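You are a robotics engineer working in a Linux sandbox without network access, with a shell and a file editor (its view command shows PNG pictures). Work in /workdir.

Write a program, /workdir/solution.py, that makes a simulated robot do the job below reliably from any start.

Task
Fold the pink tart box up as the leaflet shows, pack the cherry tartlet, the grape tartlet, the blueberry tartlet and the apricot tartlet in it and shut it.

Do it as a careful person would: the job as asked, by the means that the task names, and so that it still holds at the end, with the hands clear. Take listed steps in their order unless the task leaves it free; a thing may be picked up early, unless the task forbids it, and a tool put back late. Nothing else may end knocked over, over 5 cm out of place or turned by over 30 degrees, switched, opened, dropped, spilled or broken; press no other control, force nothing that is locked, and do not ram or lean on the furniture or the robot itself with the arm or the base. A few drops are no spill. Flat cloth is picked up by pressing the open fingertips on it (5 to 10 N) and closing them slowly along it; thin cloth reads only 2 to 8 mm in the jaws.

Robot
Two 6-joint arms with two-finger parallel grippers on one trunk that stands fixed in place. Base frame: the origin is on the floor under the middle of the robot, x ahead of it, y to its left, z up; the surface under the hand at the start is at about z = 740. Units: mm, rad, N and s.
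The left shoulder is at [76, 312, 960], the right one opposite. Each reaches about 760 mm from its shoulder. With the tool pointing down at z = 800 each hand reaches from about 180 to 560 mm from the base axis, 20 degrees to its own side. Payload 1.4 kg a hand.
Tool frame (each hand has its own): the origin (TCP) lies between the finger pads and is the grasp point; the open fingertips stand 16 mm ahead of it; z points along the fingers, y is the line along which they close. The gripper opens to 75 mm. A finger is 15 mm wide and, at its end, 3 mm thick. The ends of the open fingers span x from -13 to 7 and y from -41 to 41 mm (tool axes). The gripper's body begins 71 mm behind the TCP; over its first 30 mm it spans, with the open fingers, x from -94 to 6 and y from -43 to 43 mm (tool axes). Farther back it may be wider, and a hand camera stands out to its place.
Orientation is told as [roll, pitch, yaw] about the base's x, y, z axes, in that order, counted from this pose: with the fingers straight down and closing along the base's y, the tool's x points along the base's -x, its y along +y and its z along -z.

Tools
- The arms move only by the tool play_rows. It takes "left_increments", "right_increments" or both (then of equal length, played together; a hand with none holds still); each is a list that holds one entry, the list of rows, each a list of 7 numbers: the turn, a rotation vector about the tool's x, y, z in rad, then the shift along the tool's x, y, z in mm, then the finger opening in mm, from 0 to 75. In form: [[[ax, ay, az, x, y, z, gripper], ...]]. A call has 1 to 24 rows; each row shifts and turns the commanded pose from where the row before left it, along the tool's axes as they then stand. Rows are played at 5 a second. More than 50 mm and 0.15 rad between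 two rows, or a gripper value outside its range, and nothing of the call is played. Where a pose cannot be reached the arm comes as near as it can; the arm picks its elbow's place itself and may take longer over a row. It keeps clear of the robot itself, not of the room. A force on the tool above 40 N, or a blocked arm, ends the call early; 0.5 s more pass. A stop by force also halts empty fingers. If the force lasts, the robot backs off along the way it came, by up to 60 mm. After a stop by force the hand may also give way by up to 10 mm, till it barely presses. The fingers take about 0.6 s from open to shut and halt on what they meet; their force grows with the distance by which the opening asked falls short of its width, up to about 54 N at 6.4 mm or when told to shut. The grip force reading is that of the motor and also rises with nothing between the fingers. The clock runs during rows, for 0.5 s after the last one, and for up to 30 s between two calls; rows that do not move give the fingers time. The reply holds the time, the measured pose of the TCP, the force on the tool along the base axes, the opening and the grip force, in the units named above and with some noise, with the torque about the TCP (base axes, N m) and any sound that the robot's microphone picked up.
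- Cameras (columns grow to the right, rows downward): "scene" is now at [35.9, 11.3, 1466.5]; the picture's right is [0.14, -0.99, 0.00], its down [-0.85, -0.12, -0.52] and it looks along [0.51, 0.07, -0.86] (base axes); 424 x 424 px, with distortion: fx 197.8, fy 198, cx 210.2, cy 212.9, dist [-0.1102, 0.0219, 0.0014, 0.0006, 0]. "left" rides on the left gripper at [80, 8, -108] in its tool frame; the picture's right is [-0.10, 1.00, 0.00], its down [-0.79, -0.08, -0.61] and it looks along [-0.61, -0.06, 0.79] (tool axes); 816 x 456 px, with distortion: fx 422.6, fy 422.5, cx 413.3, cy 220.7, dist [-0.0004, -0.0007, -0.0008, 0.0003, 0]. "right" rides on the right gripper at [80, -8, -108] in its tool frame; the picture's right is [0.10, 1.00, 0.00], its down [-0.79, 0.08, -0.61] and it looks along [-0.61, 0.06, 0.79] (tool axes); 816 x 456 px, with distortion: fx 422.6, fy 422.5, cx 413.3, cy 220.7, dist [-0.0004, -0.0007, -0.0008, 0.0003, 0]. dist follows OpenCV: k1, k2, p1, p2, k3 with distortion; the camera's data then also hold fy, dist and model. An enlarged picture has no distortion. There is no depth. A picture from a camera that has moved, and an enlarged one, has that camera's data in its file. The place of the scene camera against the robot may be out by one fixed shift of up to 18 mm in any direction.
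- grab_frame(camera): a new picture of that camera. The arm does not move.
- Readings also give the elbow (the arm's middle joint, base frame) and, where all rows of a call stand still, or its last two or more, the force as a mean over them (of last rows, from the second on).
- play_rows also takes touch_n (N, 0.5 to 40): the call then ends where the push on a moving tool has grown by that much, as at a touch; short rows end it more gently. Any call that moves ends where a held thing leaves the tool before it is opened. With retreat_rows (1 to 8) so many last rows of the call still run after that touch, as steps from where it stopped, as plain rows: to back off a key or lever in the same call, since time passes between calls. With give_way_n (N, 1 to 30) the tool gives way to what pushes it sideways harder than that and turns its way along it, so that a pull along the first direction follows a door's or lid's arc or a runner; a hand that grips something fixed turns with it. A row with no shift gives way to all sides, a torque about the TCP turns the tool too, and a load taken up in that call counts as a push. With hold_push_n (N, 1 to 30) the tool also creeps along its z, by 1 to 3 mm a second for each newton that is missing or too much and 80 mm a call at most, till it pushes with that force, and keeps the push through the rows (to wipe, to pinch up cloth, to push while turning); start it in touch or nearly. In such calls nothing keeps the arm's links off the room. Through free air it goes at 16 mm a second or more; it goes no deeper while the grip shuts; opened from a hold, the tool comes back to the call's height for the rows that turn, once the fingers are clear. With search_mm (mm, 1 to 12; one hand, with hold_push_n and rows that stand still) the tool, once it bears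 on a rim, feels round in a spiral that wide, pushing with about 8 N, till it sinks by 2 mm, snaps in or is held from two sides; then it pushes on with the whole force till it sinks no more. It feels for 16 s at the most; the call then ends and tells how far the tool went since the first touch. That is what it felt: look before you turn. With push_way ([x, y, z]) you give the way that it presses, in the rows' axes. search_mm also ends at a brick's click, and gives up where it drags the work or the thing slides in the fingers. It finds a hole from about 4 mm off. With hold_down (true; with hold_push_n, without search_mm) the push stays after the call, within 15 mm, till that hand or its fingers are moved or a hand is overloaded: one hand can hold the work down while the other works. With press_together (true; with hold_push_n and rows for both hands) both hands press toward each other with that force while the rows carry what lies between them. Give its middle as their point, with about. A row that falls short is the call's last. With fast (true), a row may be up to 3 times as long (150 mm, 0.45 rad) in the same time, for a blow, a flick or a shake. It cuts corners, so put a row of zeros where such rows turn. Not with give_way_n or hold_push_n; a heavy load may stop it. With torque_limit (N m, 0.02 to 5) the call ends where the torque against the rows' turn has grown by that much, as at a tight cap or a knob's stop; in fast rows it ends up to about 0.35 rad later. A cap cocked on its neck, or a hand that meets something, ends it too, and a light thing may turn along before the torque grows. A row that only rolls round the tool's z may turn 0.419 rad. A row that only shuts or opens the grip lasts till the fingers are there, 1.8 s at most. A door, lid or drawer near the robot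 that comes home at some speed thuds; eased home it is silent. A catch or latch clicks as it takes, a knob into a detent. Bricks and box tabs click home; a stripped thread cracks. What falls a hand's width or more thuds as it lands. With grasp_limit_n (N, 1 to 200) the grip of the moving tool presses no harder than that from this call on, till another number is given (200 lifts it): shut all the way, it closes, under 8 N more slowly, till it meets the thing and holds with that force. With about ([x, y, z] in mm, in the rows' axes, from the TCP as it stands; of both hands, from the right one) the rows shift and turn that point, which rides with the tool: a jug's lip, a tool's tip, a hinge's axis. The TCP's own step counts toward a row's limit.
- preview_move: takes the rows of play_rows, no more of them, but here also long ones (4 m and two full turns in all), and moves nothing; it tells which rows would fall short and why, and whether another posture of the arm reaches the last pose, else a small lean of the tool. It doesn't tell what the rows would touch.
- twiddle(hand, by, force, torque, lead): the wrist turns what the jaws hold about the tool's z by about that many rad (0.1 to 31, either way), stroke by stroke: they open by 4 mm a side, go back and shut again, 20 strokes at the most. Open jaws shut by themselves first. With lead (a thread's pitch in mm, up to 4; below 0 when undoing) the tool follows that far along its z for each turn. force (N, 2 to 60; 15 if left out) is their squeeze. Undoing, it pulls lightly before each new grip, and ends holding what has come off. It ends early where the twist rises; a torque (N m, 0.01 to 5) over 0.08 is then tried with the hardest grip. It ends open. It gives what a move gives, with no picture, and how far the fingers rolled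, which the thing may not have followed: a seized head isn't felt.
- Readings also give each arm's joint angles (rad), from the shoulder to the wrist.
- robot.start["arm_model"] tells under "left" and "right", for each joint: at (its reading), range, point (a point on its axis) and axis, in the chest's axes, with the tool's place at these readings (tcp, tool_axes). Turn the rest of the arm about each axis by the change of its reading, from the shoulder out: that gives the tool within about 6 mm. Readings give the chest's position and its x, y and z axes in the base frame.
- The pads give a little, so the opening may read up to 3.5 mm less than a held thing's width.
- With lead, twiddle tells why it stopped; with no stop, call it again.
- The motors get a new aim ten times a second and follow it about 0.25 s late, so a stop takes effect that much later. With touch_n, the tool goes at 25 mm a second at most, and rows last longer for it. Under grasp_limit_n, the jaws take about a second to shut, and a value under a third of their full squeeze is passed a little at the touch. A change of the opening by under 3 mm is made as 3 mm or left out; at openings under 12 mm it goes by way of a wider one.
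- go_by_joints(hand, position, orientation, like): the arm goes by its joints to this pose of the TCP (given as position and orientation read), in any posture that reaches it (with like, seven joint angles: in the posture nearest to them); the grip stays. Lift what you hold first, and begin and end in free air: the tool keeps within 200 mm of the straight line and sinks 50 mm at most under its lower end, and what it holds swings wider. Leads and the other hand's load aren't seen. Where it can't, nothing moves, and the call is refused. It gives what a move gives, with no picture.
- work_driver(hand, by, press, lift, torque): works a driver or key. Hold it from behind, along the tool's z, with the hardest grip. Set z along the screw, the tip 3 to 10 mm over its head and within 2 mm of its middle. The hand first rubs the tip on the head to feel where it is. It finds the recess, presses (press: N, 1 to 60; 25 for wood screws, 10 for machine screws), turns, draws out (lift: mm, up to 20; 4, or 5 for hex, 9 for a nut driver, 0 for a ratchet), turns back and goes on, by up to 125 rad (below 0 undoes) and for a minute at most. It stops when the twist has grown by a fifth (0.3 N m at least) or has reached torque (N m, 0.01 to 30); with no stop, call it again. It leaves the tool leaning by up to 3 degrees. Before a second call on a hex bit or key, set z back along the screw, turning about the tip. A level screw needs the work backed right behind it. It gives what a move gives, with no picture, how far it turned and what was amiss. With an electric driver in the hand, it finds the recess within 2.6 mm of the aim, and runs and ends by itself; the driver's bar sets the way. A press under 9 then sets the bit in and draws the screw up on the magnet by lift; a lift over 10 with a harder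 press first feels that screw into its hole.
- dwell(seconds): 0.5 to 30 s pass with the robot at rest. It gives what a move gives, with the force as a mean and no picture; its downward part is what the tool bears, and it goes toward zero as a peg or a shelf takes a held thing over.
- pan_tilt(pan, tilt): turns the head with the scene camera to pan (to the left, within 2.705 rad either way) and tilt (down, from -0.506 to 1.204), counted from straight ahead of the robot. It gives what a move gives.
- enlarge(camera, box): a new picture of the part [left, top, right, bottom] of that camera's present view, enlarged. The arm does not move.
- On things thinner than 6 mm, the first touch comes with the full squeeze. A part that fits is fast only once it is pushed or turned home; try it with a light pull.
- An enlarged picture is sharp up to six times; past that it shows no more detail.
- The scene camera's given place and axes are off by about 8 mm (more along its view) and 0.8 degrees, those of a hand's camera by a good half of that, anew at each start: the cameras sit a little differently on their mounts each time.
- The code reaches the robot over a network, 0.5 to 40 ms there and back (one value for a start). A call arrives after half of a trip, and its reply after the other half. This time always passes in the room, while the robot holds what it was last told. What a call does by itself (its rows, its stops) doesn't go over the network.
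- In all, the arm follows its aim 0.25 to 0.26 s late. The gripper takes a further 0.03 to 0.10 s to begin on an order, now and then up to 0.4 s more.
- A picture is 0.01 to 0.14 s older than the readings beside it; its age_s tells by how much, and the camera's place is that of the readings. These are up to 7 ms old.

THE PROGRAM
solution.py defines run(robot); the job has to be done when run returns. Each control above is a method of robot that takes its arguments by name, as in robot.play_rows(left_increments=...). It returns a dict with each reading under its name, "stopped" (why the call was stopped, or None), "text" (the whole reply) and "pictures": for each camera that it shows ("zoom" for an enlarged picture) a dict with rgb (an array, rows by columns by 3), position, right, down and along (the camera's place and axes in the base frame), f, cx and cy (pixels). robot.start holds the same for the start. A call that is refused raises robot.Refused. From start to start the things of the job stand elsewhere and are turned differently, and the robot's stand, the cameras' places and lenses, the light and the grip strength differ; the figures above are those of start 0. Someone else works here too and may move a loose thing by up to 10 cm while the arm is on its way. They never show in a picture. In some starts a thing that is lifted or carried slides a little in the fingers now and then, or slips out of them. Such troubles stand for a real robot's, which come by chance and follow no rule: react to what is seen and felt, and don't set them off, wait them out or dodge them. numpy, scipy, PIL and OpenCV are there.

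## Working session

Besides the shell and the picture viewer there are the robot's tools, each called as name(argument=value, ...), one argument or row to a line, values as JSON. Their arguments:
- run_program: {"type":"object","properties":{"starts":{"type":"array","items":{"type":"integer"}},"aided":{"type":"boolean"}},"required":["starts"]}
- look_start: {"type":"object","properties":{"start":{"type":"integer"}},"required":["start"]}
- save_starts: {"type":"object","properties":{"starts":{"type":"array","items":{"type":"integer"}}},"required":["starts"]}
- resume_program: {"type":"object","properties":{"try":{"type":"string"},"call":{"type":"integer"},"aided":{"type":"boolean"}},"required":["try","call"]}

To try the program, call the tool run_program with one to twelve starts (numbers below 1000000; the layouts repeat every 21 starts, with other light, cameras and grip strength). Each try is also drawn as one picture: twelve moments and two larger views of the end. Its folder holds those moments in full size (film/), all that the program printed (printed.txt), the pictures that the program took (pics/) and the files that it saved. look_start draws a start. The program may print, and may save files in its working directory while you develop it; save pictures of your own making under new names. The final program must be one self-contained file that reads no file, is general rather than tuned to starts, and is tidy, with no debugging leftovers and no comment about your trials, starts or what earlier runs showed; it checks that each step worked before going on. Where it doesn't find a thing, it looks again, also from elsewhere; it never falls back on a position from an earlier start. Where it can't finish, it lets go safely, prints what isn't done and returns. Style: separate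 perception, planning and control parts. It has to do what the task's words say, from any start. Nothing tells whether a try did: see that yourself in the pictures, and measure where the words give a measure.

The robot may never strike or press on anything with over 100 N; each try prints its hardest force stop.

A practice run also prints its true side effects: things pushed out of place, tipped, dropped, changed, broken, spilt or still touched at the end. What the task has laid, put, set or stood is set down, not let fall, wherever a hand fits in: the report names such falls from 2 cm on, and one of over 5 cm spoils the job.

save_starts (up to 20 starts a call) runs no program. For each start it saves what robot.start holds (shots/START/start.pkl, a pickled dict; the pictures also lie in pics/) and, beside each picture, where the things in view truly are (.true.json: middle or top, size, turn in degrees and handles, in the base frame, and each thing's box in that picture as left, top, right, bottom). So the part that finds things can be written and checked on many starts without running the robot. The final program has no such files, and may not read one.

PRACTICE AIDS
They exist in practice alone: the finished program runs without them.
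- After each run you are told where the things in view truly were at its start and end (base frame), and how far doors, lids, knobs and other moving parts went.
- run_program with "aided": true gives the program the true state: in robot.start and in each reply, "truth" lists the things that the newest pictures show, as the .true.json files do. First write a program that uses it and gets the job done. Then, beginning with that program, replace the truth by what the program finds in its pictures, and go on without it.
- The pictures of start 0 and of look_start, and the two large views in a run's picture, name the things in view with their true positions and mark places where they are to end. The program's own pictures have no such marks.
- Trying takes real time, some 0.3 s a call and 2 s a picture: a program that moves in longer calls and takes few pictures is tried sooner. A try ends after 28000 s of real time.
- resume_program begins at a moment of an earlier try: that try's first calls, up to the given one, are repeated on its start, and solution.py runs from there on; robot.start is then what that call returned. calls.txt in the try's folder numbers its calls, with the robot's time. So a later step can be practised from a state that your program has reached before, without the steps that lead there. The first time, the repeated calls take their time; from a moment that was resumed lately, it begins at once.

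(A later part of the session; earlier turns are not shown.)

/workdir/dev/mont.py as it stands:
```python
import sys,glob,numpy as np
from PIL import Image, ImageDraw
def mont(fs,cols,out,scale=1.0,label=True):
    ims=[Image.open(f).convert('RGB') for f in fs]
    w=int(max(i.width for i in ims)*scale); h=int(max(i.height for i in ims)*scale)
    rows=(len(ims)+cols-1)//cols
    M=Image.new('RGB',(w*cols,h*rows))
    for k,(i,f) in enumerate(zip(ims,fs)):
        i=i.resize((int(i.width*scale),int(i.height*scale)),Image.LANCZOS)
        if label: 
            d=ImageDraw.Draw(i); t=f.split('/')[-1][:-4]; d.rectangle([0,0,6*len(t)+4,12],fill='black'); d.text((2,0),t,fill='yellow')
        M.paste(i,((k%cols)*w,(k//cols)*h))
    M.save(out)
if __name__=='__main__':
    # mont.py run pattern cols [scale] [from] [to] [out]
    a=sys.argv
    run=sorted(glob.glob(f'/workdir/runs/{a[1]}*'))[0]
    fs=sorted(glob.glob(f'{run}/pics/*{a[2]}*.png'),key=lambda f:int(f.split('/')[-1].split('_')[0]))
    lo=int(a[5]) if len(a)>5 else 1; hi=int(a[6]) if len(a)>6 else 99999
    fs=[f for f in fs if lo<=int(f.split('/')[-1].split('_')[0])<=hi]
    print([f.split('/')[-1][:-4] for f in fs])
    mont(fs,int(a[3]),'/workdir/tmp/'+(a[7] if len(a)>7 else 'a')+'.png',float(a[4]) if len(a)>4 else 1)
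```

```bash
cd /workdir && python3 - <<'E'
import sys; sys.path.insert(0,'dev')
from mont import mont
fs=['runs/029_start3/o0028_right.jpg','runs/029_start3/o0033_right.jpg','runs/029_start3/o0091_right.jpg','runs/029_start3/o0246_right.jpg','runs/029_start8/o0050_right.jpg','runs/029_start8/o0103_right.jpg']
mont(fs,2,'tmp/a.png',0.9)
E
```

```text
(no output)
```

View /workdir/tmp/a.png

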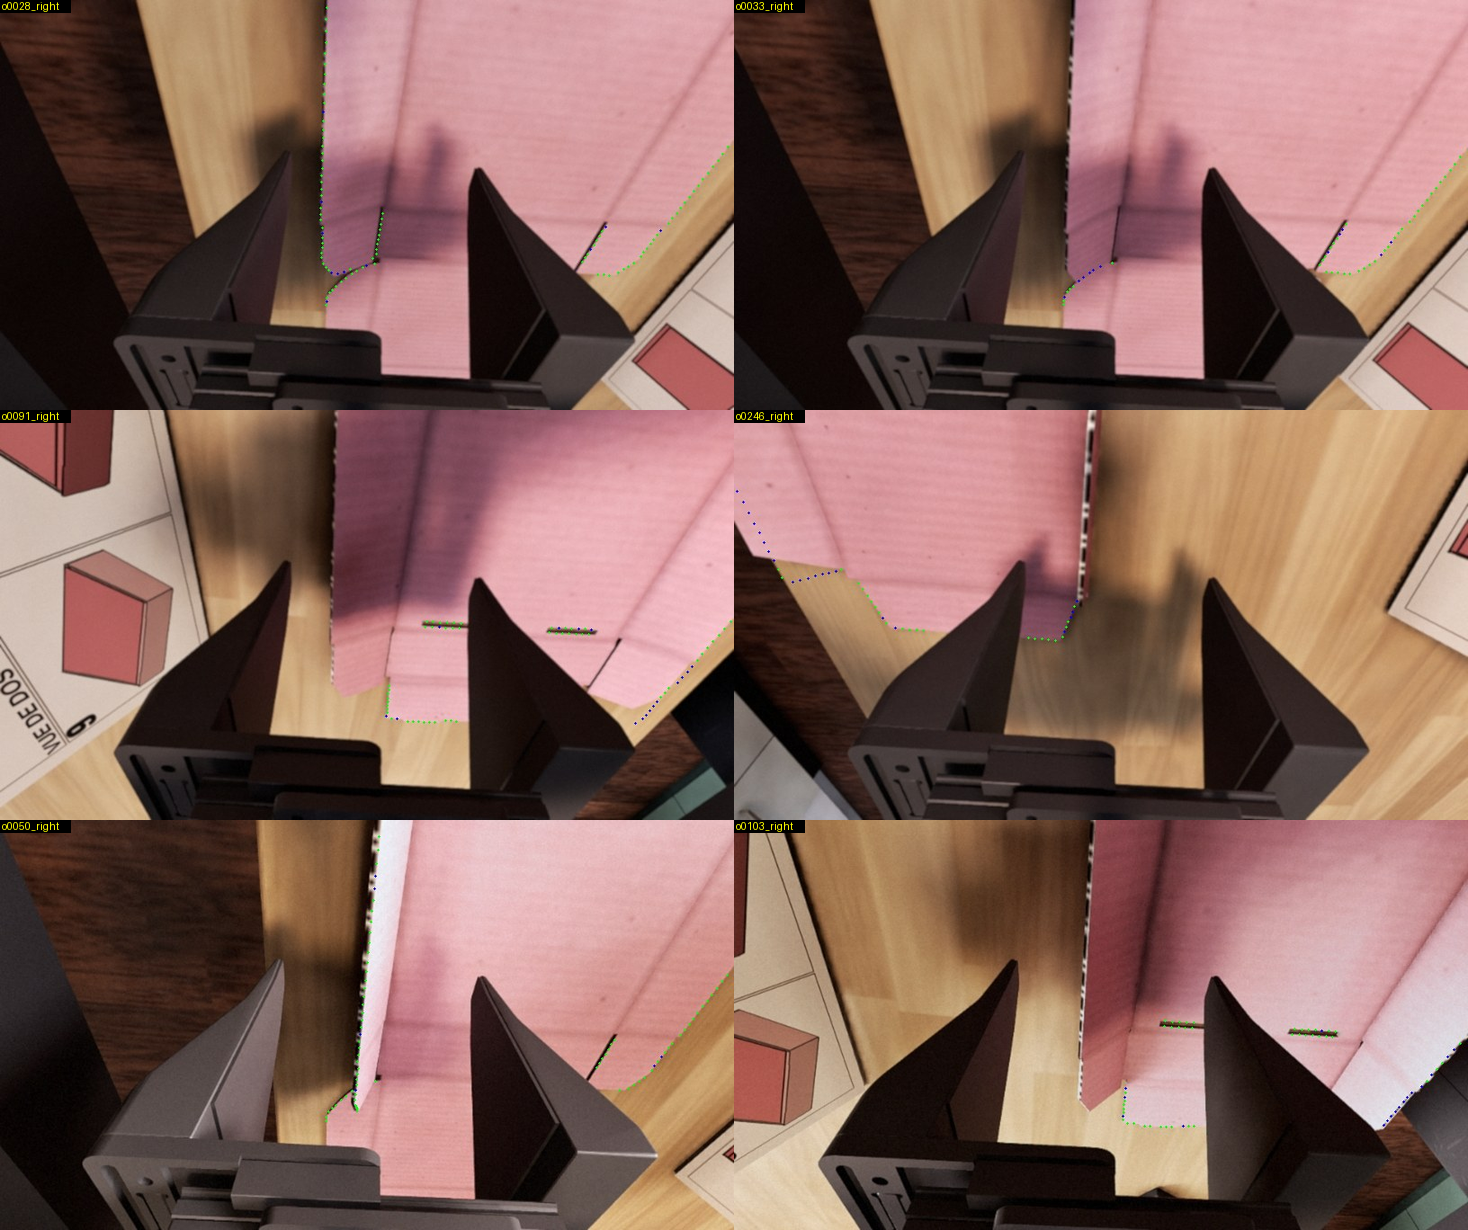

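```bash
cd /workdir && ls && wc -l src/*.py dev/*.py && cat src/a_geometry.py
```

```text
bak
dev
mk.sh
pics
runs
shots
solution.py
src
start0
tmp
  221 src/a_geometry.py
  468 src/b_perception.py
  109 src/c_planning.py
  202 src/d_control.py
  166 src/e_job.py
   26 dev/an1.py
   39 dev/an2.py
   21 dev/blk.py
   14 dev/brief.py
   96 dev/dbg.py
   43 dev/dry.py
    6 dev/e.py
   60 dev/fing.py
   68 dev/flat.py
   44 dev/kin.py
   75 dev/lib0.py
   22 dev/mont.py
   23 dev/pin.py
   14 dev/reach.py
   25 dev/util.py
 1742 total
"""Fold the pink tart box, pack the four tartlets in it and shut it.

Units are mm, rad, N and s.  Box axes: x across the box (away from the robot), y towards its
front wall, z up from the table.  Panels are described as they lie in the flat blank.
"""
import re

import cv2
import numpy as np
from scipy.ndimage import map_coordinates
from scipy.spatial.transform import Rotation

# ======================================================================================
# Geometry
# ======================================================================================

TABLE = 740.0
EX, EY, EZ = np.eye(3)
HANDS = ("left", "right")
POINTING_DOWN = np.diag([-1.0, 1.0, -1.0])


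class Failed(Exception):
    """A step could not be done."""


def vec(*values):
    return np.array(values, float)


def unit(v):
    v = np.asarray(v, float)
    return v / np.maximum(np.linalg.norm(v, axis=-1, keepdims=True), 1e-12)


def cross(a, b):
    return a[..., [1, 2, 0]] * b[..., [2, 0, 1]] - a[..., [2, 0, 1]] * b[..., [1, 2, 0]]


def turn(v):
    """Rotation matrix of a rotation vector."""
    return cv2.Rodrigues(np.asarray(v, float))[0]


def turn_of(matrix):
    """Rotation vector of a rotation matrix."""
    return Rotation.from_matrix(matrix).as_rotvec()


def pose(rotation=np.eye(3), position=(0, 0, 0)):
    matrix = np.eye(4)
    matrix[:3, :3], matrix[:3, 3] = rotation, position
    return matrix


def turn_about(point, v):
    rotation = turn(v)
    return pose(rotation, point - rotation @ point)


def apply(matrix, points):
    return np.asarray(points, float) @ matrix[:3, :3].T + matrix[:3, 3]


def axes(z, x):
    """Rotation with the given z axis and its x axis as near to x as can be."""
    z = unit(z)
    x = unit(np.asarray(x, float) - z * np.dot(x, z))
    return np.stack([x, cross(z, x), z], 1)


def blend(a, b, share):
    """The pose that lies that share of the way from a to b."""
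    rotation = a[:3, :3] @ turn(share * turn_of(a[:3, :3].T @ b[:3, :3]))
    return pose(rotation, a[:3, 3] + share * (b[:3, 3] - a[:3, 3]))


def hinge_twist(point, axis):
    """Motion (shift of the origin, turn) made by a unit turn about an axis through a point."""
    return np.concatenate([cross(point, axis), axis], -1)


def rigid_twists(point, frame=np.eye(3)):
    """Six twists: shifts along the frame's axes, then turns about them through the point."""
    return np.vstack([np.hstack([frame.T, np.zeros((3, 3))]), hinge_twist(point[None], frame.T)])


# ======================================================================================
# The box
# ======================================================================================

CARD = 3.0
HALF_WIDTH, HALF_LENGTH, HEIGHT = 81.5, 86.5, 49.0


class Panel:
    """One stiff piece of the blank.  Its outline starts and ends on the crease it hangs from."""

    def __init__(self, name, parent, pivot, axis, outline, creases=()):
        self.name, self.parent = name, parent
        self.pivot, self.axis = vec(*pivot, CARD / 2), vec(*axis, 0)
        self.outline = np.array(outline, float)
        self.cuts = [(a, b) for i, (a, b) in enumerate(zip(self.outline, self.outline[1:])) if i not in creases]
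        hull = cv2.convexHull(self.outline.astype(np.float32))[:, 0].astype(float)
        self.middle = hull.mean(0)
        normals = unit(np.roll(hull, -1, 0) - hull)[:, ::-1] * [1, -1]
        self.normals = normals * np.sign(((hull - self.middle) * normals).sum(1))[:, None]
        self.limits = (hull * self.normals).sum(1)

    def outside(self, points):
        """How far points of the blank's plane lie outside the panel (below 0 within it)."""
        return (points[..., :2] @ self.normals.T - self.limits).max(-1)


def make_panels():
    def mirrored(half):
        return half + [(-x, y) for x, y in half[::-1]]

    panels = [
        Panel("base", None, (0, 0), (0, 0), mirrored([(81.5, -86.5), (81.5, 86.5)]), range(3)),
        Panel("front", "base", (0, 86.5), (1, 0), mirrored([(81.5, 86.5), (82.9, 92), (82.9, 136.8)]), [0, 2, 4]),
        Panel("rim", "front", (0, 135.5), (1, 0), mirrored([(78.3, 135.5), (78.3, 142.5)]), range(3)),
        Panel("inner", "rim", (0, 142.5), (1, 0),
              mirrored([(78.3, 142.5), (75.8, 189.8), (62, 189.8), (60.5, 192.7), (29, 192.7), (27.5, 189.8)])),
        Panel("back", "base", (0, -86.5), (-1, 0), mirrored([(81.7, -86.5), (81.7, -135.5)]), [1]),
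        Panel("lid", "back", (0, -135.5), (-1, 0), mirrored([(77.7, -135.5), (77.7, -298.5)]), range(3)),
        Panel("flap", "lid", (0, -298.5), (-1, 0), mirrored([(72, -298.5), (61, -340)]))]
    for side, s in (("far", 1), ("near", -1)):
        def placed(points):
            return [(s * x, y) for x, y in points]

        panels += [
            Panel(f"{side} side", "base", (s * 81.5, 0), (0, -s),
                  placed([(81.5, 84), (130.3, 84), (130.3, -84), (81.5, -84)]), [0, 2]),
            Panel(f"{side} front ear", f"{side} side", (0, 83.5), (1, 0),
                  placed([(84.6, 83.5), (84.6, 143.6), (118, 143.6), (128.4, 123.6), (128.4, 83.5)])),
            Panel(f"{side} back ear", f"{side} side", (0, -83.5), (-1, 0),
                  placed([(85, -83.5), (85, -139.4), (119, -139.4), (128.7, -119.5), (128.7, -83.5)])),
            Panel(f"{side} wing", "lid", (s * 77, 0), (0, -s),
                  placed([(77.7, -142), (85, -144), (93, -150.5), (101, -159), (109, -171), (118.3, -186.5),
                          (118.3, -276.3), (77.7, -291.5)]))]
    return {panel.name: panel for panel in panels}


PANELS = make_panels()
HINGES = [name for name in PANELS if name != "base"]
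SLOTS = [np.array([(s * 26.3, 78), (s * 63.2, 78), (s * 63.2, 82.7), (s * 26.3, 82.7), (s * 26.3, 78)]) for s in (1, -1)]


def lineage(name):
    """The hinges that move a panel."""
    return [] if name == "base" else lineage(PANELS[name].parent) + [name]


def fold(base, angles):
    """For each panel the pose that takes it from the flat blank to where it is."""
    poses = {"base": base}
    for name in HINGES:
        panel = PANELS[name]
        poses[name] = poses[panel.parent] @ turn_about(panel.pivot, panel.axis * angles.get(name, 0.0))
    return poses


# ======================================================================================
# The arms
# ======================================================================================

TIP = vec(3, 0, 15)


class Chain:
    """Kinematics of one arm.  Poses are those of the TCP."""

    USED = [0, 1, 3, 4, 5, 6]

    def __init__(self, start, hand):
        model = start["arm_model"][hand]
        chest = vec(*start["chest position"])
        self.zero = vec(*model["at"])[self.USED]
        self.low, self.high = np.array(model["range"])[self.USED].T
        self.points = np.array(model["point"])[self.USED] + chest
        self.axes = unit(np.array(model["axis"])[self.USED])
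        self.tool = pose(axes(model["tool_axes"][2], model["tool_axes"][0]), model["tcp"] + chest)

    def links(self, q):
        """The tool's pose, and a point and the direction of each joint's axis."""
        moved, points, directions = np.eye(4), np.empty((6, 3)), np.empty((6, 3))
        for j in range(6):
            points[j], directions[j] = apply(moved, self.points[j]), moved[:3, :3] @ self.axes[j]
            moved = moved @ turn_about(self.points[j], self.axes[j] * (q[j] - self.zero[j]))
        return moved @ self.tool, points, directions

    def forward(self, q):
        return self.links(q)[0]

    def solve(self, goal, q):
        """Joint angles near q for a pose, and what is left of the miss (about mm)."""
        q = np.array(q, float)
        for _ in range(40):
            tool, points, directions = self.links(q)
            miss = np.r_[(goal[:3, 3] - tool[:3, 3]) / 200, turn_of(goal[:3, :3] @ tool[:3, :3].T)]
            if np.abs(miss).max() < 5e-5:
                break
            jacobian = np.vstack([cross(directions, tool[:3, 3] - points).T / 200, directions.T])
            step = np.linalg.solve(jacobian.T @ jacobian + 1e-4 * np.eye(6), jacobian.T @ miss)
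            q = q + step * min(1.0, 0.4 / np.abs(step).max())
        return q, 200 * np.linalg.norm(miss)

    def guess(self, goal):
        """A posture from which solve finds the usual, elbow-up solution."""
        dx, dy = goal[:2, 3] - self.points[0, :2]
        return vec(np.arctan2(dy, dx) * self.axes[0, 2], 0.8, 1.3, 0.6, 1.57, 0.0)

    def margin(self, q):
        """How far the nearest joint is from its end."""
        return min((q - self.low).min(), (self.high - q).min())

    def torques(self, q, force, point=TIP, moment=(0, 0, 0)):
        """Joint torques (N m) that make a point of the tool push with a force, and twist with a moment."""
        tool, points, directions = self.links(q)
        return cross(directions, apply(tool, point) - points) @ force / 1000 + directions @ moment
```

```bash
cd /workdir && cat src/b_perception.py
```

```text
# ======================================================================================
# Perception
# ======================================================================================

class Camera:
    """A picture with its lens.  The pose's axes are right, down and along."""

    def __init__(self, picture):
        self.rgb = np.asarray(picture["rgb"])
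        self.focal = vec(picture["f"], picture.get("fy") or picture["f"])
        self.centre = vec(picture["cx"], picture["cy"])
        dist = picture.get("dist")
        self.dist = np.zeros(5) if dist is None else vec(*dist)
        self.given = pose(axes(picture["along"], picture["right"]), picture["position"])
        self.pose = self.given

    def project(self, points):
        local = (points - self.pose[:3, 3]) @ self.pose[:3, :3]
        depth = np.maximum(local[..., 2], 1.0)
        x, y = local[..., 0] / depth, local[..., 1] / depth
        k1, k2, p1, p2, k3 = self.dist
        r2 = np.minimum(x * x + y * y, 4.0)
        gain = 1 + r2 * (k1 + r2 * (k2 + r2 * k3))
        bent = np.stack([x * gain + 2 * p1 * x * y + p2 * (r2 + 2 * x * x),
                         y * gain + p1 * (r2 + 2 * y * y) + 2 * p2 * x * y], -1)
        return bent * self.focal + self.centre

    def slopes(self, points):
        """Pixels per mm of each point's motion along x, y and z."""
        at = self.project(points)
        return np.stack([self.project(points + 0.1 * axis) - at for axis in np.eye(3)], -1) / 0.1

    def shows(self, pixels, border=3):
        height, width = self.rgb.shape[:2]
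        return ((pixels > border) & (pixels < vec(width, height) - 1 - border)).all(-1)


def sample(image, pixels, order=1):
    return map_coordinates(image, [pixels[..., 1], pixels[..., 0]], order=order, mode="nearest")


def image_normals(slopes, tangents, outward):
    along = unit(np.einsum("nij,nj->ni", slopes, tangents))
    normals = along[:, ::-1] * [1, -1]
    return normals * np.sign((normals * np.einsum("nij,nj->ni", slopes, outward)).sum(1))[:, None]


def find_drops(image, pixels, normals, reach, blocked=None):
    """Along each normal, within its reach: where the image falls most steeply, and by how much."""
    steps = np.arange(-np.ceil(reach.max()) - 1.5, np.ceil(reach.max()) + 1.6, 0.5)
    lines = pixels[:, None] + normals[:, None] * steps[:, None]
    beside = 1.5 * normals[:, None, ::-1] * [1, -1]
    profile = (sample(image, lines - beside) + sample(image, lines) + sample(image, lines + beside)) / 3
    drops, steps = profile[:, :-4] - profile[:, 4:], steps[2:-2]
    if blocked is not None:
        drops = drops * (1 - sample(blocked, lines[:, 2:-2], 0))
    favour = np.clip(1 - 0.5 * (steps / (reach[:, None] + 0.5)) ** 2, 0, 1) * (np.abs(steps) <= reach[:, None])
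    best = np.clip((drops * favour).argmax(1), 1, len(steps) - 2)
    before, peak, after = (drops[np.arange(len(best)), best + k] for k in (-1, 0, 1))
    shift = np.clip(0.5 * (before - after) / np.minimum(before - 2 * peak + after, -1e-6), -1, 1)
    return steps[best] + 0.5 * shift, np.where(peak >= np.maximum(before, after), peak, 0.0)


def points_along(a, b, spacing, inset=1.5):
    length = np.linalg.norm(b - a)
    count = int((length - 2 * inset) / spacing + 0.6)
    shares = (inset + (np.arange(count) + 0.5) / max(count, 1) * (length - 2 * inset)) / length
    return a + shares[:, None] * (b - a)


def make_edge_points():
    """Points on the blank's cut edges and creases: place, direction, outward normal, panel, edge, kind."""
    rows = []

    def add(name, a, b, outward, crease):
        for point in points_along(a, b, 5.0):
            rows.append((*point, CARD / 2, *unit(b - a), 0, *outward, 0, list(PANELS).index(name), add.edge, crease))
        add.edge += 1

    add.edge = 0
    for panel in PANELS.values():
        for a, b in panel.cuts:
            normal = unit(b - a)[::-1] * [1, -1]
            add(panel.name, a, b, normal * np.sign(normal @ (a - panel.middle)), 0)
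        if panel.parent:
            a, b = (vec(*p, 0) - panel.pivot for p in panel.outline[[0, -1]])
            a, b = (panel.pivot[:2] + panel.axis[:2] * (p @ panel.axis) for p in (a, b))
            normal = panel.axis[1::-1] * [1, -1]
            add(panel.name, a, b, normal * np.sign(normal @ (a - panel.middle)), 1)
    for slot in SLOTS:
        for a, b in zip(slot, slot[1:]):
            add("base", a, b, unit(slot[:4].mean(0) - (a + b) / 2), 0)
    rows = np.array(rows)
    return rows[:, :3], rows[:, 3:6], rows[:, 6:9], rows[:, 9].astype(int), rows[:, 10].astype(int), rows[:, 11] > 0


EDGE_AT, EDGE_ALONG, EDGE_OUT, EDGE_PANEL, EDGE_ID, EDGE_IS_CREASE = make_edge_points()
MOVED_BY = np.array([[hinge in lineage(name) for hinge in HINGES] for name in PANELS])
PARENT_OF = np.array([list(PANELS).index(panel.parent or "base") for panel in PANELS.values()])


def moved_by(creases):
    """Which panels these creases move."""
    return MOVED_BY[:, [HINGES.index(crease) for crease in creases]].any(1)


def panels_hit(poses, eye, points):
    """For each panel and sight line: how far behind the point the line meets the panel (nan: not at all)."""
    behind = np.full((len(PANELS), len(points)), np.nan)
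    for i, (name, panel) in enumerate(PANELS.items()):
        rotation, origin = poses[name][:3, :3], poses[name][:3, 3]
        start, ends = (eye - origin) @ rotation, (points - origin) @ rotation
        ways = unit(ends - start)
        travel = (CARD / 2 - start[2]) / np.where(np.abs(ways[:, 2]) < 1e-6, 1e-6, ways[:, 2])
        hit = (panel.outside(start + ways * travel[:, None]) < 0) & (travel > 0)
        behind[i, hit] = (travel - np.linalg.norm(ends - start, axis=1))[hit]
    return behind


def visible_edges(poses, eye):
    """The box's edge points that an eye sees with card on their inner side and something else outside."""
    placed = np.array(list(poses.values()))
    rotations = placed[EDGE_PANEL, :3, :3]
    points = np.einsum("nij,nj->ni", rotations, EDGE_AT) + placed[EDGE_PANEL, :3, 3]
    along, outward = (np.einsum("nij,nj->ni", rotations, v) for v in (EDGE_ALONG, EDGE_OUT))
    view = unit(eye - points)
    facing = (rotations[:, :, 2] * view).sum(1)
    cut_shows = ((outward * view).sum(1) > 0.15) & ~EDGE_IS_CREASE
    across = unit(cross(along, view))
    across *= np.sign((across * outward).sum(1))[:, None]
    parent_inward = np.einsum("nij,nj->ni", placed[PARENT_OF[EDGE_PANEL], :3, :3], EDGE_OUT)
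    on_skyline = (parent_inward * across).sum(1) < 0.05
    points = points + CARD / 2 * np.where(EDGE_IS_CREASE[:, None], across, np.sign(facing)[:, None] * rotations[:, :, 2])
    own = np.arange(len(PANELS))[:, None] == EDGE_PANEL
    before = np.where(own, np.nan, panels_hit(poses, eye, points - 1.5 * across))
    beyond = np.where(own, np.nan, panels_hit(poses, eye, points + 2.0 * across))
    hidden = (before < -2.5).any(0) | (beyond < -2.5).any(0)
    against_card = (beyond > -2.5).any(0)
    usable = (np.abs(facing) > 0.2) & ~hidden & (cut_shows | ~against_card) & (on_skyline | ~EDGE_IS_CREASE)
    return np.flatnonzero(usable), points[usable], along[usable], across[usable]


def finger_edges(opening):
    """Points, directions and outward normals of the fingers' outline as their own camera sees it."""
    pieces = [((6.5, 2.36, 13.3), (6.5, 6.37, -9.3), 8, EY), ((6.5, 6.97, -12.3), (6.5, 23.56, -52), 10, EY),
              ((6.5, 0.9, 14.26), (6.5, 2.1, 14.26), 3, EZ)]
    if opening > 50:
        pieces += [((-8.68, 0, 12.26), (-19.25, 0, 0.1), 5, -EY), ((-20.25, 0, -1.9), (-42.23, 0, -35), 8, -EY)]
    rows = [np.r_[(point + EY * opening / 2) * side, np.subtract(b, a) * side, outward * side]
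            for side in (vec(1, 1, 1), vec(1, -1, 1)) for a, b, count, outward in pieces
            for point in np.linspace(a, b, count)]
    return np.split(np.array(rows), 3, axis=1)


def card_brightness(rgb):
    """An image in which the pink card is brighter than the table, its own cut edges and the robot."""
    rgb = rgb.astype(np.float32)
    return cv2.GaussianBlur(rgb[..., 2] - 0.45 * rgb[..., 1], (0, 0), 0.8)


def robot_shapes(tool, joints, opening):
    """Convex pieces that enclose one arm, as (corners, padding)."""
    def block(xs, ys, zs):
        return apply(tool, [(x, y, z) for x in xs for y in ys for z in zs])

    shapes = [(block((-94, 6), (-48, 48), (-101, -60)), 3), (apply(tool, [(-44, 0, -95), (-44, 0, -175)]), 35),
              (apply(tool, [(-20, 0, -125), (80, 0, -120)]), 14), (apply(tool, [(80, 0, -110)]), 24),
              (joints[4:6], 50), (joints[3:5], 55), (joints[2:4], 50), (joints[1:3], 55)]
    for s in (1, -1):
        finger = [(7, 0, 15), (-8, 0, 15), (7, 3, 15), (-8, 3, 15), (7, 0, -62), (7, 27, -62), (-70, 0, -62), (-70, 27, -62)]
        shapes.append((apply(tool, (finger + EY * opening / 2) * [1, s, 1]), 2))
    return shapes


def paint_shapes(camera, shapes):
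    mask = np.zeros(camera.rgb.shape[:2], np.uint8)
    for corners, padding in shapes:
        cloud = (corners[:, None] + padding * np.vstack([np.eye(3), -np.eye(3), unit(np.indices((2, 2, 2)).reshape(3, -1).T - 0.5)])).reshape(-1, 3)
        depth = (cloud - camera.pose[:3, 3]) @ camera.pose[:3, 2]
        if (depth > 15).sum() >= 3:
            pixels = np.clip(camera.project(cloud[depth > 15]), -8000, 8000).astype(np.int32)
            cv2.fillConvexPoly(mask, cv2.convexHull(pixels), 1)
    return mask


def top_view(camera, corner, size, scale, height=TABLE):
    """The picture laid onto a level plane: rows run along x from the corner, columns along y."""
    grid = np.indices((size[0] // scale, size[1] // scale)).transpose(1, 2, 0) * scale + corner
    pixels = camera.project(np.dstack([grid, np.full(grid.shape[:2], height)])).astype(np.float32)
    return cv2.remap(camera.rgb, pixels[..., 0], pixels[..., 1], cv2.INTER_LINEAR).astype(np.float32)


def find_blank(camera):
    """Place and turn of the flat blank on the table, and how well a pink patch there has its shape (up to 1)."""
    corner, scale, half = vec(-250, -1000), 4, 95
    view = top_view(camera, corner, (1300, 2000), scale)
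    pinkness = np.log(view + 8) @ np.float32([1, -2, 1])
    masks = [(pinkness > level).astype(np.float32) for level in (0.0, 0.07, 0.15)]
    found = []
    for yaw in np.radians(np.arange(-180, 180, 4)):
        shape = np.zeros((2 * half + 1, 2 * half + 1), np.float32)
        for panel in PANELS.values():
            cv2.fillPoly(shape, [np.round(panel.outline @ turn(EZ * yaw)[:2, :2].T / scale + half).astype(np.int32)[:, ::-1]], 1)
        ring = cv2.dilate(shape, np.ones((13, 13))) - shape
        for mask in masks:
            _, score, _, (column, row) = cv2.minMaxLoc(cv2.matchTemplate(mask, shape / shape.sum() - ring / ring.sum(), cv2.TM_CCORR))
            found.append((score, *(corner + scale * (vec(row, column) + half)), yaw))
    score, *place = max(found)
    return place, score


WOBBLE = vec(0.0015, 0.0015, 0.002, 0.003, 0.003, 0.003)
WOBBLE_REACH = 0.8


class Tracker:
    """Kalman filter over the arms' and cameras' errors and the box's place and crease angles."""

    def __init__(self, chains):
        self.chains = chains
        spreads = {"head": [12] * 3 + [0.012] * 3, "box": [20, 20, 0.1, 0.0005, 0.0005, 0.05], "creases": [0.002] * len(HINGES)}
        for hand in HANDS:
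            spreads.update({(hand, "joints"): [0.03] * 6, (hand, "wobble"): WOBBLE,
                            (hand, "base"): [8, 8, 5, 0.015, 0.015, 0.002], (hand, "mount"): [4] * 3 + [0.007] * 3})
        ends = np.cumsum([len(spread) for spread in spreads.values()])
        self.part = {key: np.arange(end - len(spread), end) for (key, spread), end in zip(spreads.items(), ends)}
        self.cov = np.diag(np.concatenate(list(spreads.values())) ** 2)
        self.x = np.zeros(len(self.cov))
        self.x[self.part["box"][2]] = TABLE
        self.seen_at = {hand: np.zeros(6) for hand in HANDS}

    def get(self, *key):
        return self.x[self.part[key if len(key) > 1 else key[0]]]

    # ---- what is believed ----

    def box(self):
        values = self.get("box")
        return pose(turn(EZ * values[5]) @ turn([*values[3:5], 0]), values[:3])

    def angles(self):
        return dict(zip(HINGES, self.get("creases")))

    def panels(self):
        return fold(self.box(), self.angles())

    def arm_errors(self, hand, q):
        """The arm's true base pose, and what to add to its joint readings near posture q."""
        base = self.get(hand, "base")
        lasting = np.exp(-np.linalg.norm(q - self.seen_at[hand]) / WOBBLE_REACH)
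        return (pose(position=base[:3]) @ turn_about(self.chains[hand].points[0], base[3:]),
                self.get(hand, "joints") + lasting * self.get(hand, "wobble"))

    def links(self, hand, q):
        base, offsets = self.arm_errors(hand, q)
        tool, points, directions = self.chains[hand].links(q + offsets)
        return base @ tool, apply(base, points), directions @ base[:3, :3].T

    def solve(self, hand, goal, near):
        """Joint readings at which the tool truly stands at a pose, and the miss."""
        base, offsets = self.arm_errors(hand, near)
        q, miss = self.chains[hand].solve(np.linalg.inv(base) @ goal, near + offsets)
        return q - self.arm_errors(hand, q - offsets)[1], miss

    def mount(self, hand):
        s = 1 if hand == "left" else -1
        error = self.get(hand, "mount")
        return pose(turn(error[3:]) @ axes((-0.609, -0.06 * s, 0.791), (-0.097 * s, 0.995, 0)), vec(80, 8 * s, -108) + error[:3])

    def place(self, camera, source, q=None):
        """Set a camera's pose to the believed one; return the filter's entries that move it, and their twists."""
        if source == "head":
            error = self.get("head")
            camera.pose = pose(position=error[:3]) @ turn_about(camera.given[:3, 3], error[3:]) @ camera.given
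            return self.part["head"], rigid_twists(camera.pose[:3, 3])
        tool, points, directions = self.links(source, q)
        camera.pose = tool @ self.mount(source)
        joints = hinge_twist(points, directions)
        return (np.concatenate([self.part[source, key] for key in ("joints", "wobble", "base", "mount")]),
                np.vstack([joints, joints, rigid_twists(points[0]), rigid_twists(camera.pose[:3, 3], tool[:3, :3])]))

    # ---- what has been done ----

    def reset(self, index, value, spread):
        self.x[index] = value
        self.cov[index, :] = self.cov[:, index] = 0
        self.cov[index, index] = np.square(spread)

    def expect(self, crease, angle, spread):
        self.reset(self.part["creases"][HINGES.index(crease)], angle, spread)

    def box_may_move(self, shift, twist, by=(0, 0, 0)):
        index = self.part["box"][[0, 1, 5]]
        self.x[index] += by
        self.cov[index, index] += np.square([shift, shift, twist])

    def arm_moved(self, hand, q):
        lasting = np.exp(-np.linalg.norm(q - self.seen_at[hand]) / WOBBLE_REACH) * 0.9
        index = self.part[hand, "wobble"]
        self.x[index] *= lasting
        self.cov[index, :] *= lasting
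        self.cov[:, index] *= lasting
        self.cov[index, index] += (1 - lasting ** 2) * WOBBLE ** 2
        self.seen_at[hand] = q.copy()

    # ---- what is seen ----

    def update(self, measure, reaches):
        """Iterated, robust update.  measure(reach, cov) gives rows of (jacobian, miss, spread, weight)."""
        prior, information = self.x.copy(), np.linalg.inv(self.cov)
        total = information
        for reach in reaches:
            jacobian, miss, spread, weight = measure(reach)
            step = np.zeros_like(prior)
            for scale in (max(1.0, reach / 2), max(1.0, reach / 4), max(1.0, reach / 8)):
                left = (miss - jacobian @ step) / spread
                weights = weight / (spread * scale) ** 2 / (1 + (left / (1.5 * scale)) ** 2) ** 2
                total = information + jacobian.T @ (jacobian * weights[:, None])
                step = np.linalg.solve(total, jacobian.T @ (weights * miss) - information @ (self.x - prior))
            self.x = self.x + step
        self.cov = np.linalg.inv(total)
        self.cov = (self.cov + self.cov.T) / 2
        return np.abs(miss - jacobian @ step) < 2.5 * spread

    def see_fingers(self, camera, hand, opening):
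        """Find how the hand's camera sits from the outline of its own fingers."""
        darkness = -cv2.GaussianBlur(camera.rgb.astype(np.float32).mean(2), (0, 0), 0.7)
        points, along, outward = finger_edges(opening)

        def measure(reach):
            camera.pose = self.mount(hand)
            slopes = camera.slopes(points)
            normals = image_normals(slopes, along, outward)
            miss, drop = find_drops(darkness, camera.project(points), normals, np.full(len(points), reach))
            pull = np.einsum("ni,nij->nj", normals, slopes)
            jacobian = np.zeros((len(points), len(self.x)))
            jacobian[:, self.part[hand, "mount"]] = -np.hstack([pull, cross(points, pull)]) @ rigid_twists(camera.pose[:3, 3]).T
            return jacobian, miss, np.full(len(points), 0.5), 0.5 * (drop > 15)

        return self.update(measure, (35, 25, 15, 8, 4, 2, 2)).mean()

    def edges_in_view(self, camera, poses, blocked, panels):
        """Of the chosen panels' edge points that the camera sees: index, place, pixel, normal, slopes and depth."""
        index, points, along, outward = visible_edges(poses, camera.pose[:3, 3])
        pixels = camera.project(points)
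        depth = (points - camera.pose[:3, 3]) @ camera.pose[:3, 2]
        keep = panels[EDGE_PANEL[index]] & camera.shows(pixels) & (depth > 30) & (sample(blocked, pixels, 0) == 0)
        slopes = camera.slopes(points[keep])
        return index[keep], points[keep], pixels[keep], image_normals(slopes, along[keep], outward[keep]), slopes, depth[keep]

    def choose(self, camera, blocked, candidates):
        """Of several settings of some creases, the one whose edges the picture bears out best, and how well."""
        image, scores = card_brightness(camera.rgb), []
        for candidate in candidates:
            poses = fold(self.box(), {**self.angles(), **candidate})
            index, _, pixels, normals, _, depth = self.edges_in_view(camera, poses, blocked, moved_by(candidate))
            drop = find_drops(image, pixels, normals, 0.8 + 0.7 * camera.focal[0] / depth, blocked)[1] if len(index) else depth
            scores.append((np.minimum(drop / 14, 1) - 0.4).sum())
        self.last_scores = np.array(scores)
        best = np.convolve(scores, [0.25, 0.5, 0.25], "same").argmax()
        return candidates[best], scores[best]

    def see_box(self, camera, source, q, blocked, ignore=()):
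        """Fit the box's edges in a picture.  Returns the share and number of the edge points in view that fit."""
        image = card_brightness(camera.rgb)
        doubt = self.cov.copy()
        last = {}

        def measure(reach):
            entries, twists = self.place(camera, source, q)
            poses = self.panels()
            index, points, pixels, normals, slopes, depth = self.edges_in_view(camera, poses, blocked, ~moved_by(ignore))
            jacobian = np.zeros((len(index), len(self.x)))
            if len(index) == 0:
                last.update(index=index, found=np.zeros(0, bool), pixels=pixels, normals=pixels, miss=depth)
                return jacobian, depth, depth, depth
            pull = np.einsum("ni,nij->nj", normals, slopes)
            lines = np.hstack([pull, cross(points, pull)])
            creases = np.array([hinge_twist(apply(poses[name], PANELS[name].pivot), poses[name][:3, :3] @ PANELS[name].axis)
                                for name in HINGES])
            jacobian[:, entries] = -lines @ twists.T
            jacobian[:, self.part["box"]] = lines @ rigid_twists(poses["base"][:3, 3]).T
            jacobian[:, self.part["creases"]] = lines @ creases.T * MOVED_BY[EDGE_PANEL[index]]
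            spread = np.hypot(0.4, np.where(EDGE_IS_CREASE[index], 0.6, 0.25) * camera.focal[0] / depth)
            unsure = np.sqrt(np.einsum("ni,ij,nj->n", jacobian, doubt, jacobian))
            miss, drop = find_drops(image, pixels, normals, np.minimum(3 * unsure + 3 * spread, reach + spread), blocked)
            found = drop > 6
            crowd = np.bincount(EDGE_ID[index], found)[EDGE_ID[index]]
            last.update(index=index, found=found, pixels=pixels, normals=normals, miss=miss)
            return jacobian, miss, spread, found / (1 + crowd / 4)

        fits = self.update(measure, (70, 45, 30, 20, 12, 7, 4, 2, 2)) & last["found"]
        self.place(camera, source, q)
        self.last_fit = dict(last, fits=fits)
        return fits.sum() / max(len(fits), 1), fits.sum()


class Eyes:
    """Takes the pictures and keeps the tracker up to date with them."""

    def __init__(self, robot, arms, tracker):
        self.robot, self.arms, self.tracker = robot, arms, tracker
        self.wide = None

    def turn_head(self, point):
        self.robot.pan_tilt(pan=float(np.arctan2(point[1], point[0])), tilt=1.05)

    def wide_view(self):
        self.wide = Camera(self.robot.grab_frame(camera="scene")["pictures"]["scene"])
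        self.tracker.place(self.wide, "head")
        return self.wide

    def see_blank(self):
        """Find the flat blank anew.  Returns whether it was found."""
        place, score = find_blank(self.wide_view())
        if score < 0.45:
            return False
        self.tracker.reset(self.tracker.part["box"][[0, 1, 5]], place, [15, 15, 0.05])
        self.look_from_head((0, -70, 0), 300)
        return self.look_from_head((0, 20, 0))[0] > 0.5

    def zoom(self, point, radius):
        """The head's enlarged view of what lies within a radius of a point."""
        half = max(36, radius * self.wide.focal[0] / ((point - self.wide.pose[:3, 3]) @ self.wide.pose[:3, 2]))
        middle = np.clip(self.wide.project(point), half, len(self.wide.rgb) - 1 - half)
        box = [int(v) for v in (*(middle - half), *(middle + half))]
        camera = Camera(self.robot.enlarge(camera="scene", box=box)["pictures"]["zoom"])
        self.tracker.place(camera, "head")
        return camera

    def hand_view(self, hand):
        camera = Camera(self.robot.grab_frame(camera=hand)["pictures"][hand])
        self.tracker.arm_moved(hand, self.arms[hand].q)
        self.tracker.place(camera, hand, self.arms[hand].q)
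        return camera

    def robot_mask(self, camera, source):
        shapes = []
        for hand, arm in self.arms.items():
            own = robot_shapes(*self.tracker.links(hand, arm.q)[:2], arm.opening)
            shapes += own if hand != source else own[:1] + own[-2:]
        return paint_shapes(camera, shapes)

    def fit(self, camera, source, candidates=()):
        """Update the box from a picture.  Candidates are possible settings of creases whose angles are open."""
        tracker, q = self.tracker, None if source == "head" else self.arms[source].q
        blocked = self.robot_mask(camera, source)
        if candidates:
            doubt = tracker.cov.copy()
            tracker.see_box(camera, source, q, blocked, ignore=candidates[0])
            tracker.cov = doubt
            for crease, angle in tracker.choose(camera, blocked, candidates)[0].items():
                tracker.expect(crease, angle, 0.04)
        return tracker.see_box(camera, source, q, blocked)

    def look(self, hand, candidates=()):
        return self.fit(self.hand_view(hand), hand, candidates)

    def look_from_head(self, point=(0, 0, 0), radius=190, candidates=()):
        return self.fit(self.zoom(apply(self.tracker.box(), point), radius), "head", candidates)

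    def check_mount(self, hand):
        camera = self.hand_view(hand)
        self.tracker.see_fingers(camera, hand, self.arms[hand].opening)
        self.tracker.place(camera, hand, self.arms[hand].q)
        return self.fit(camera, hand)
```

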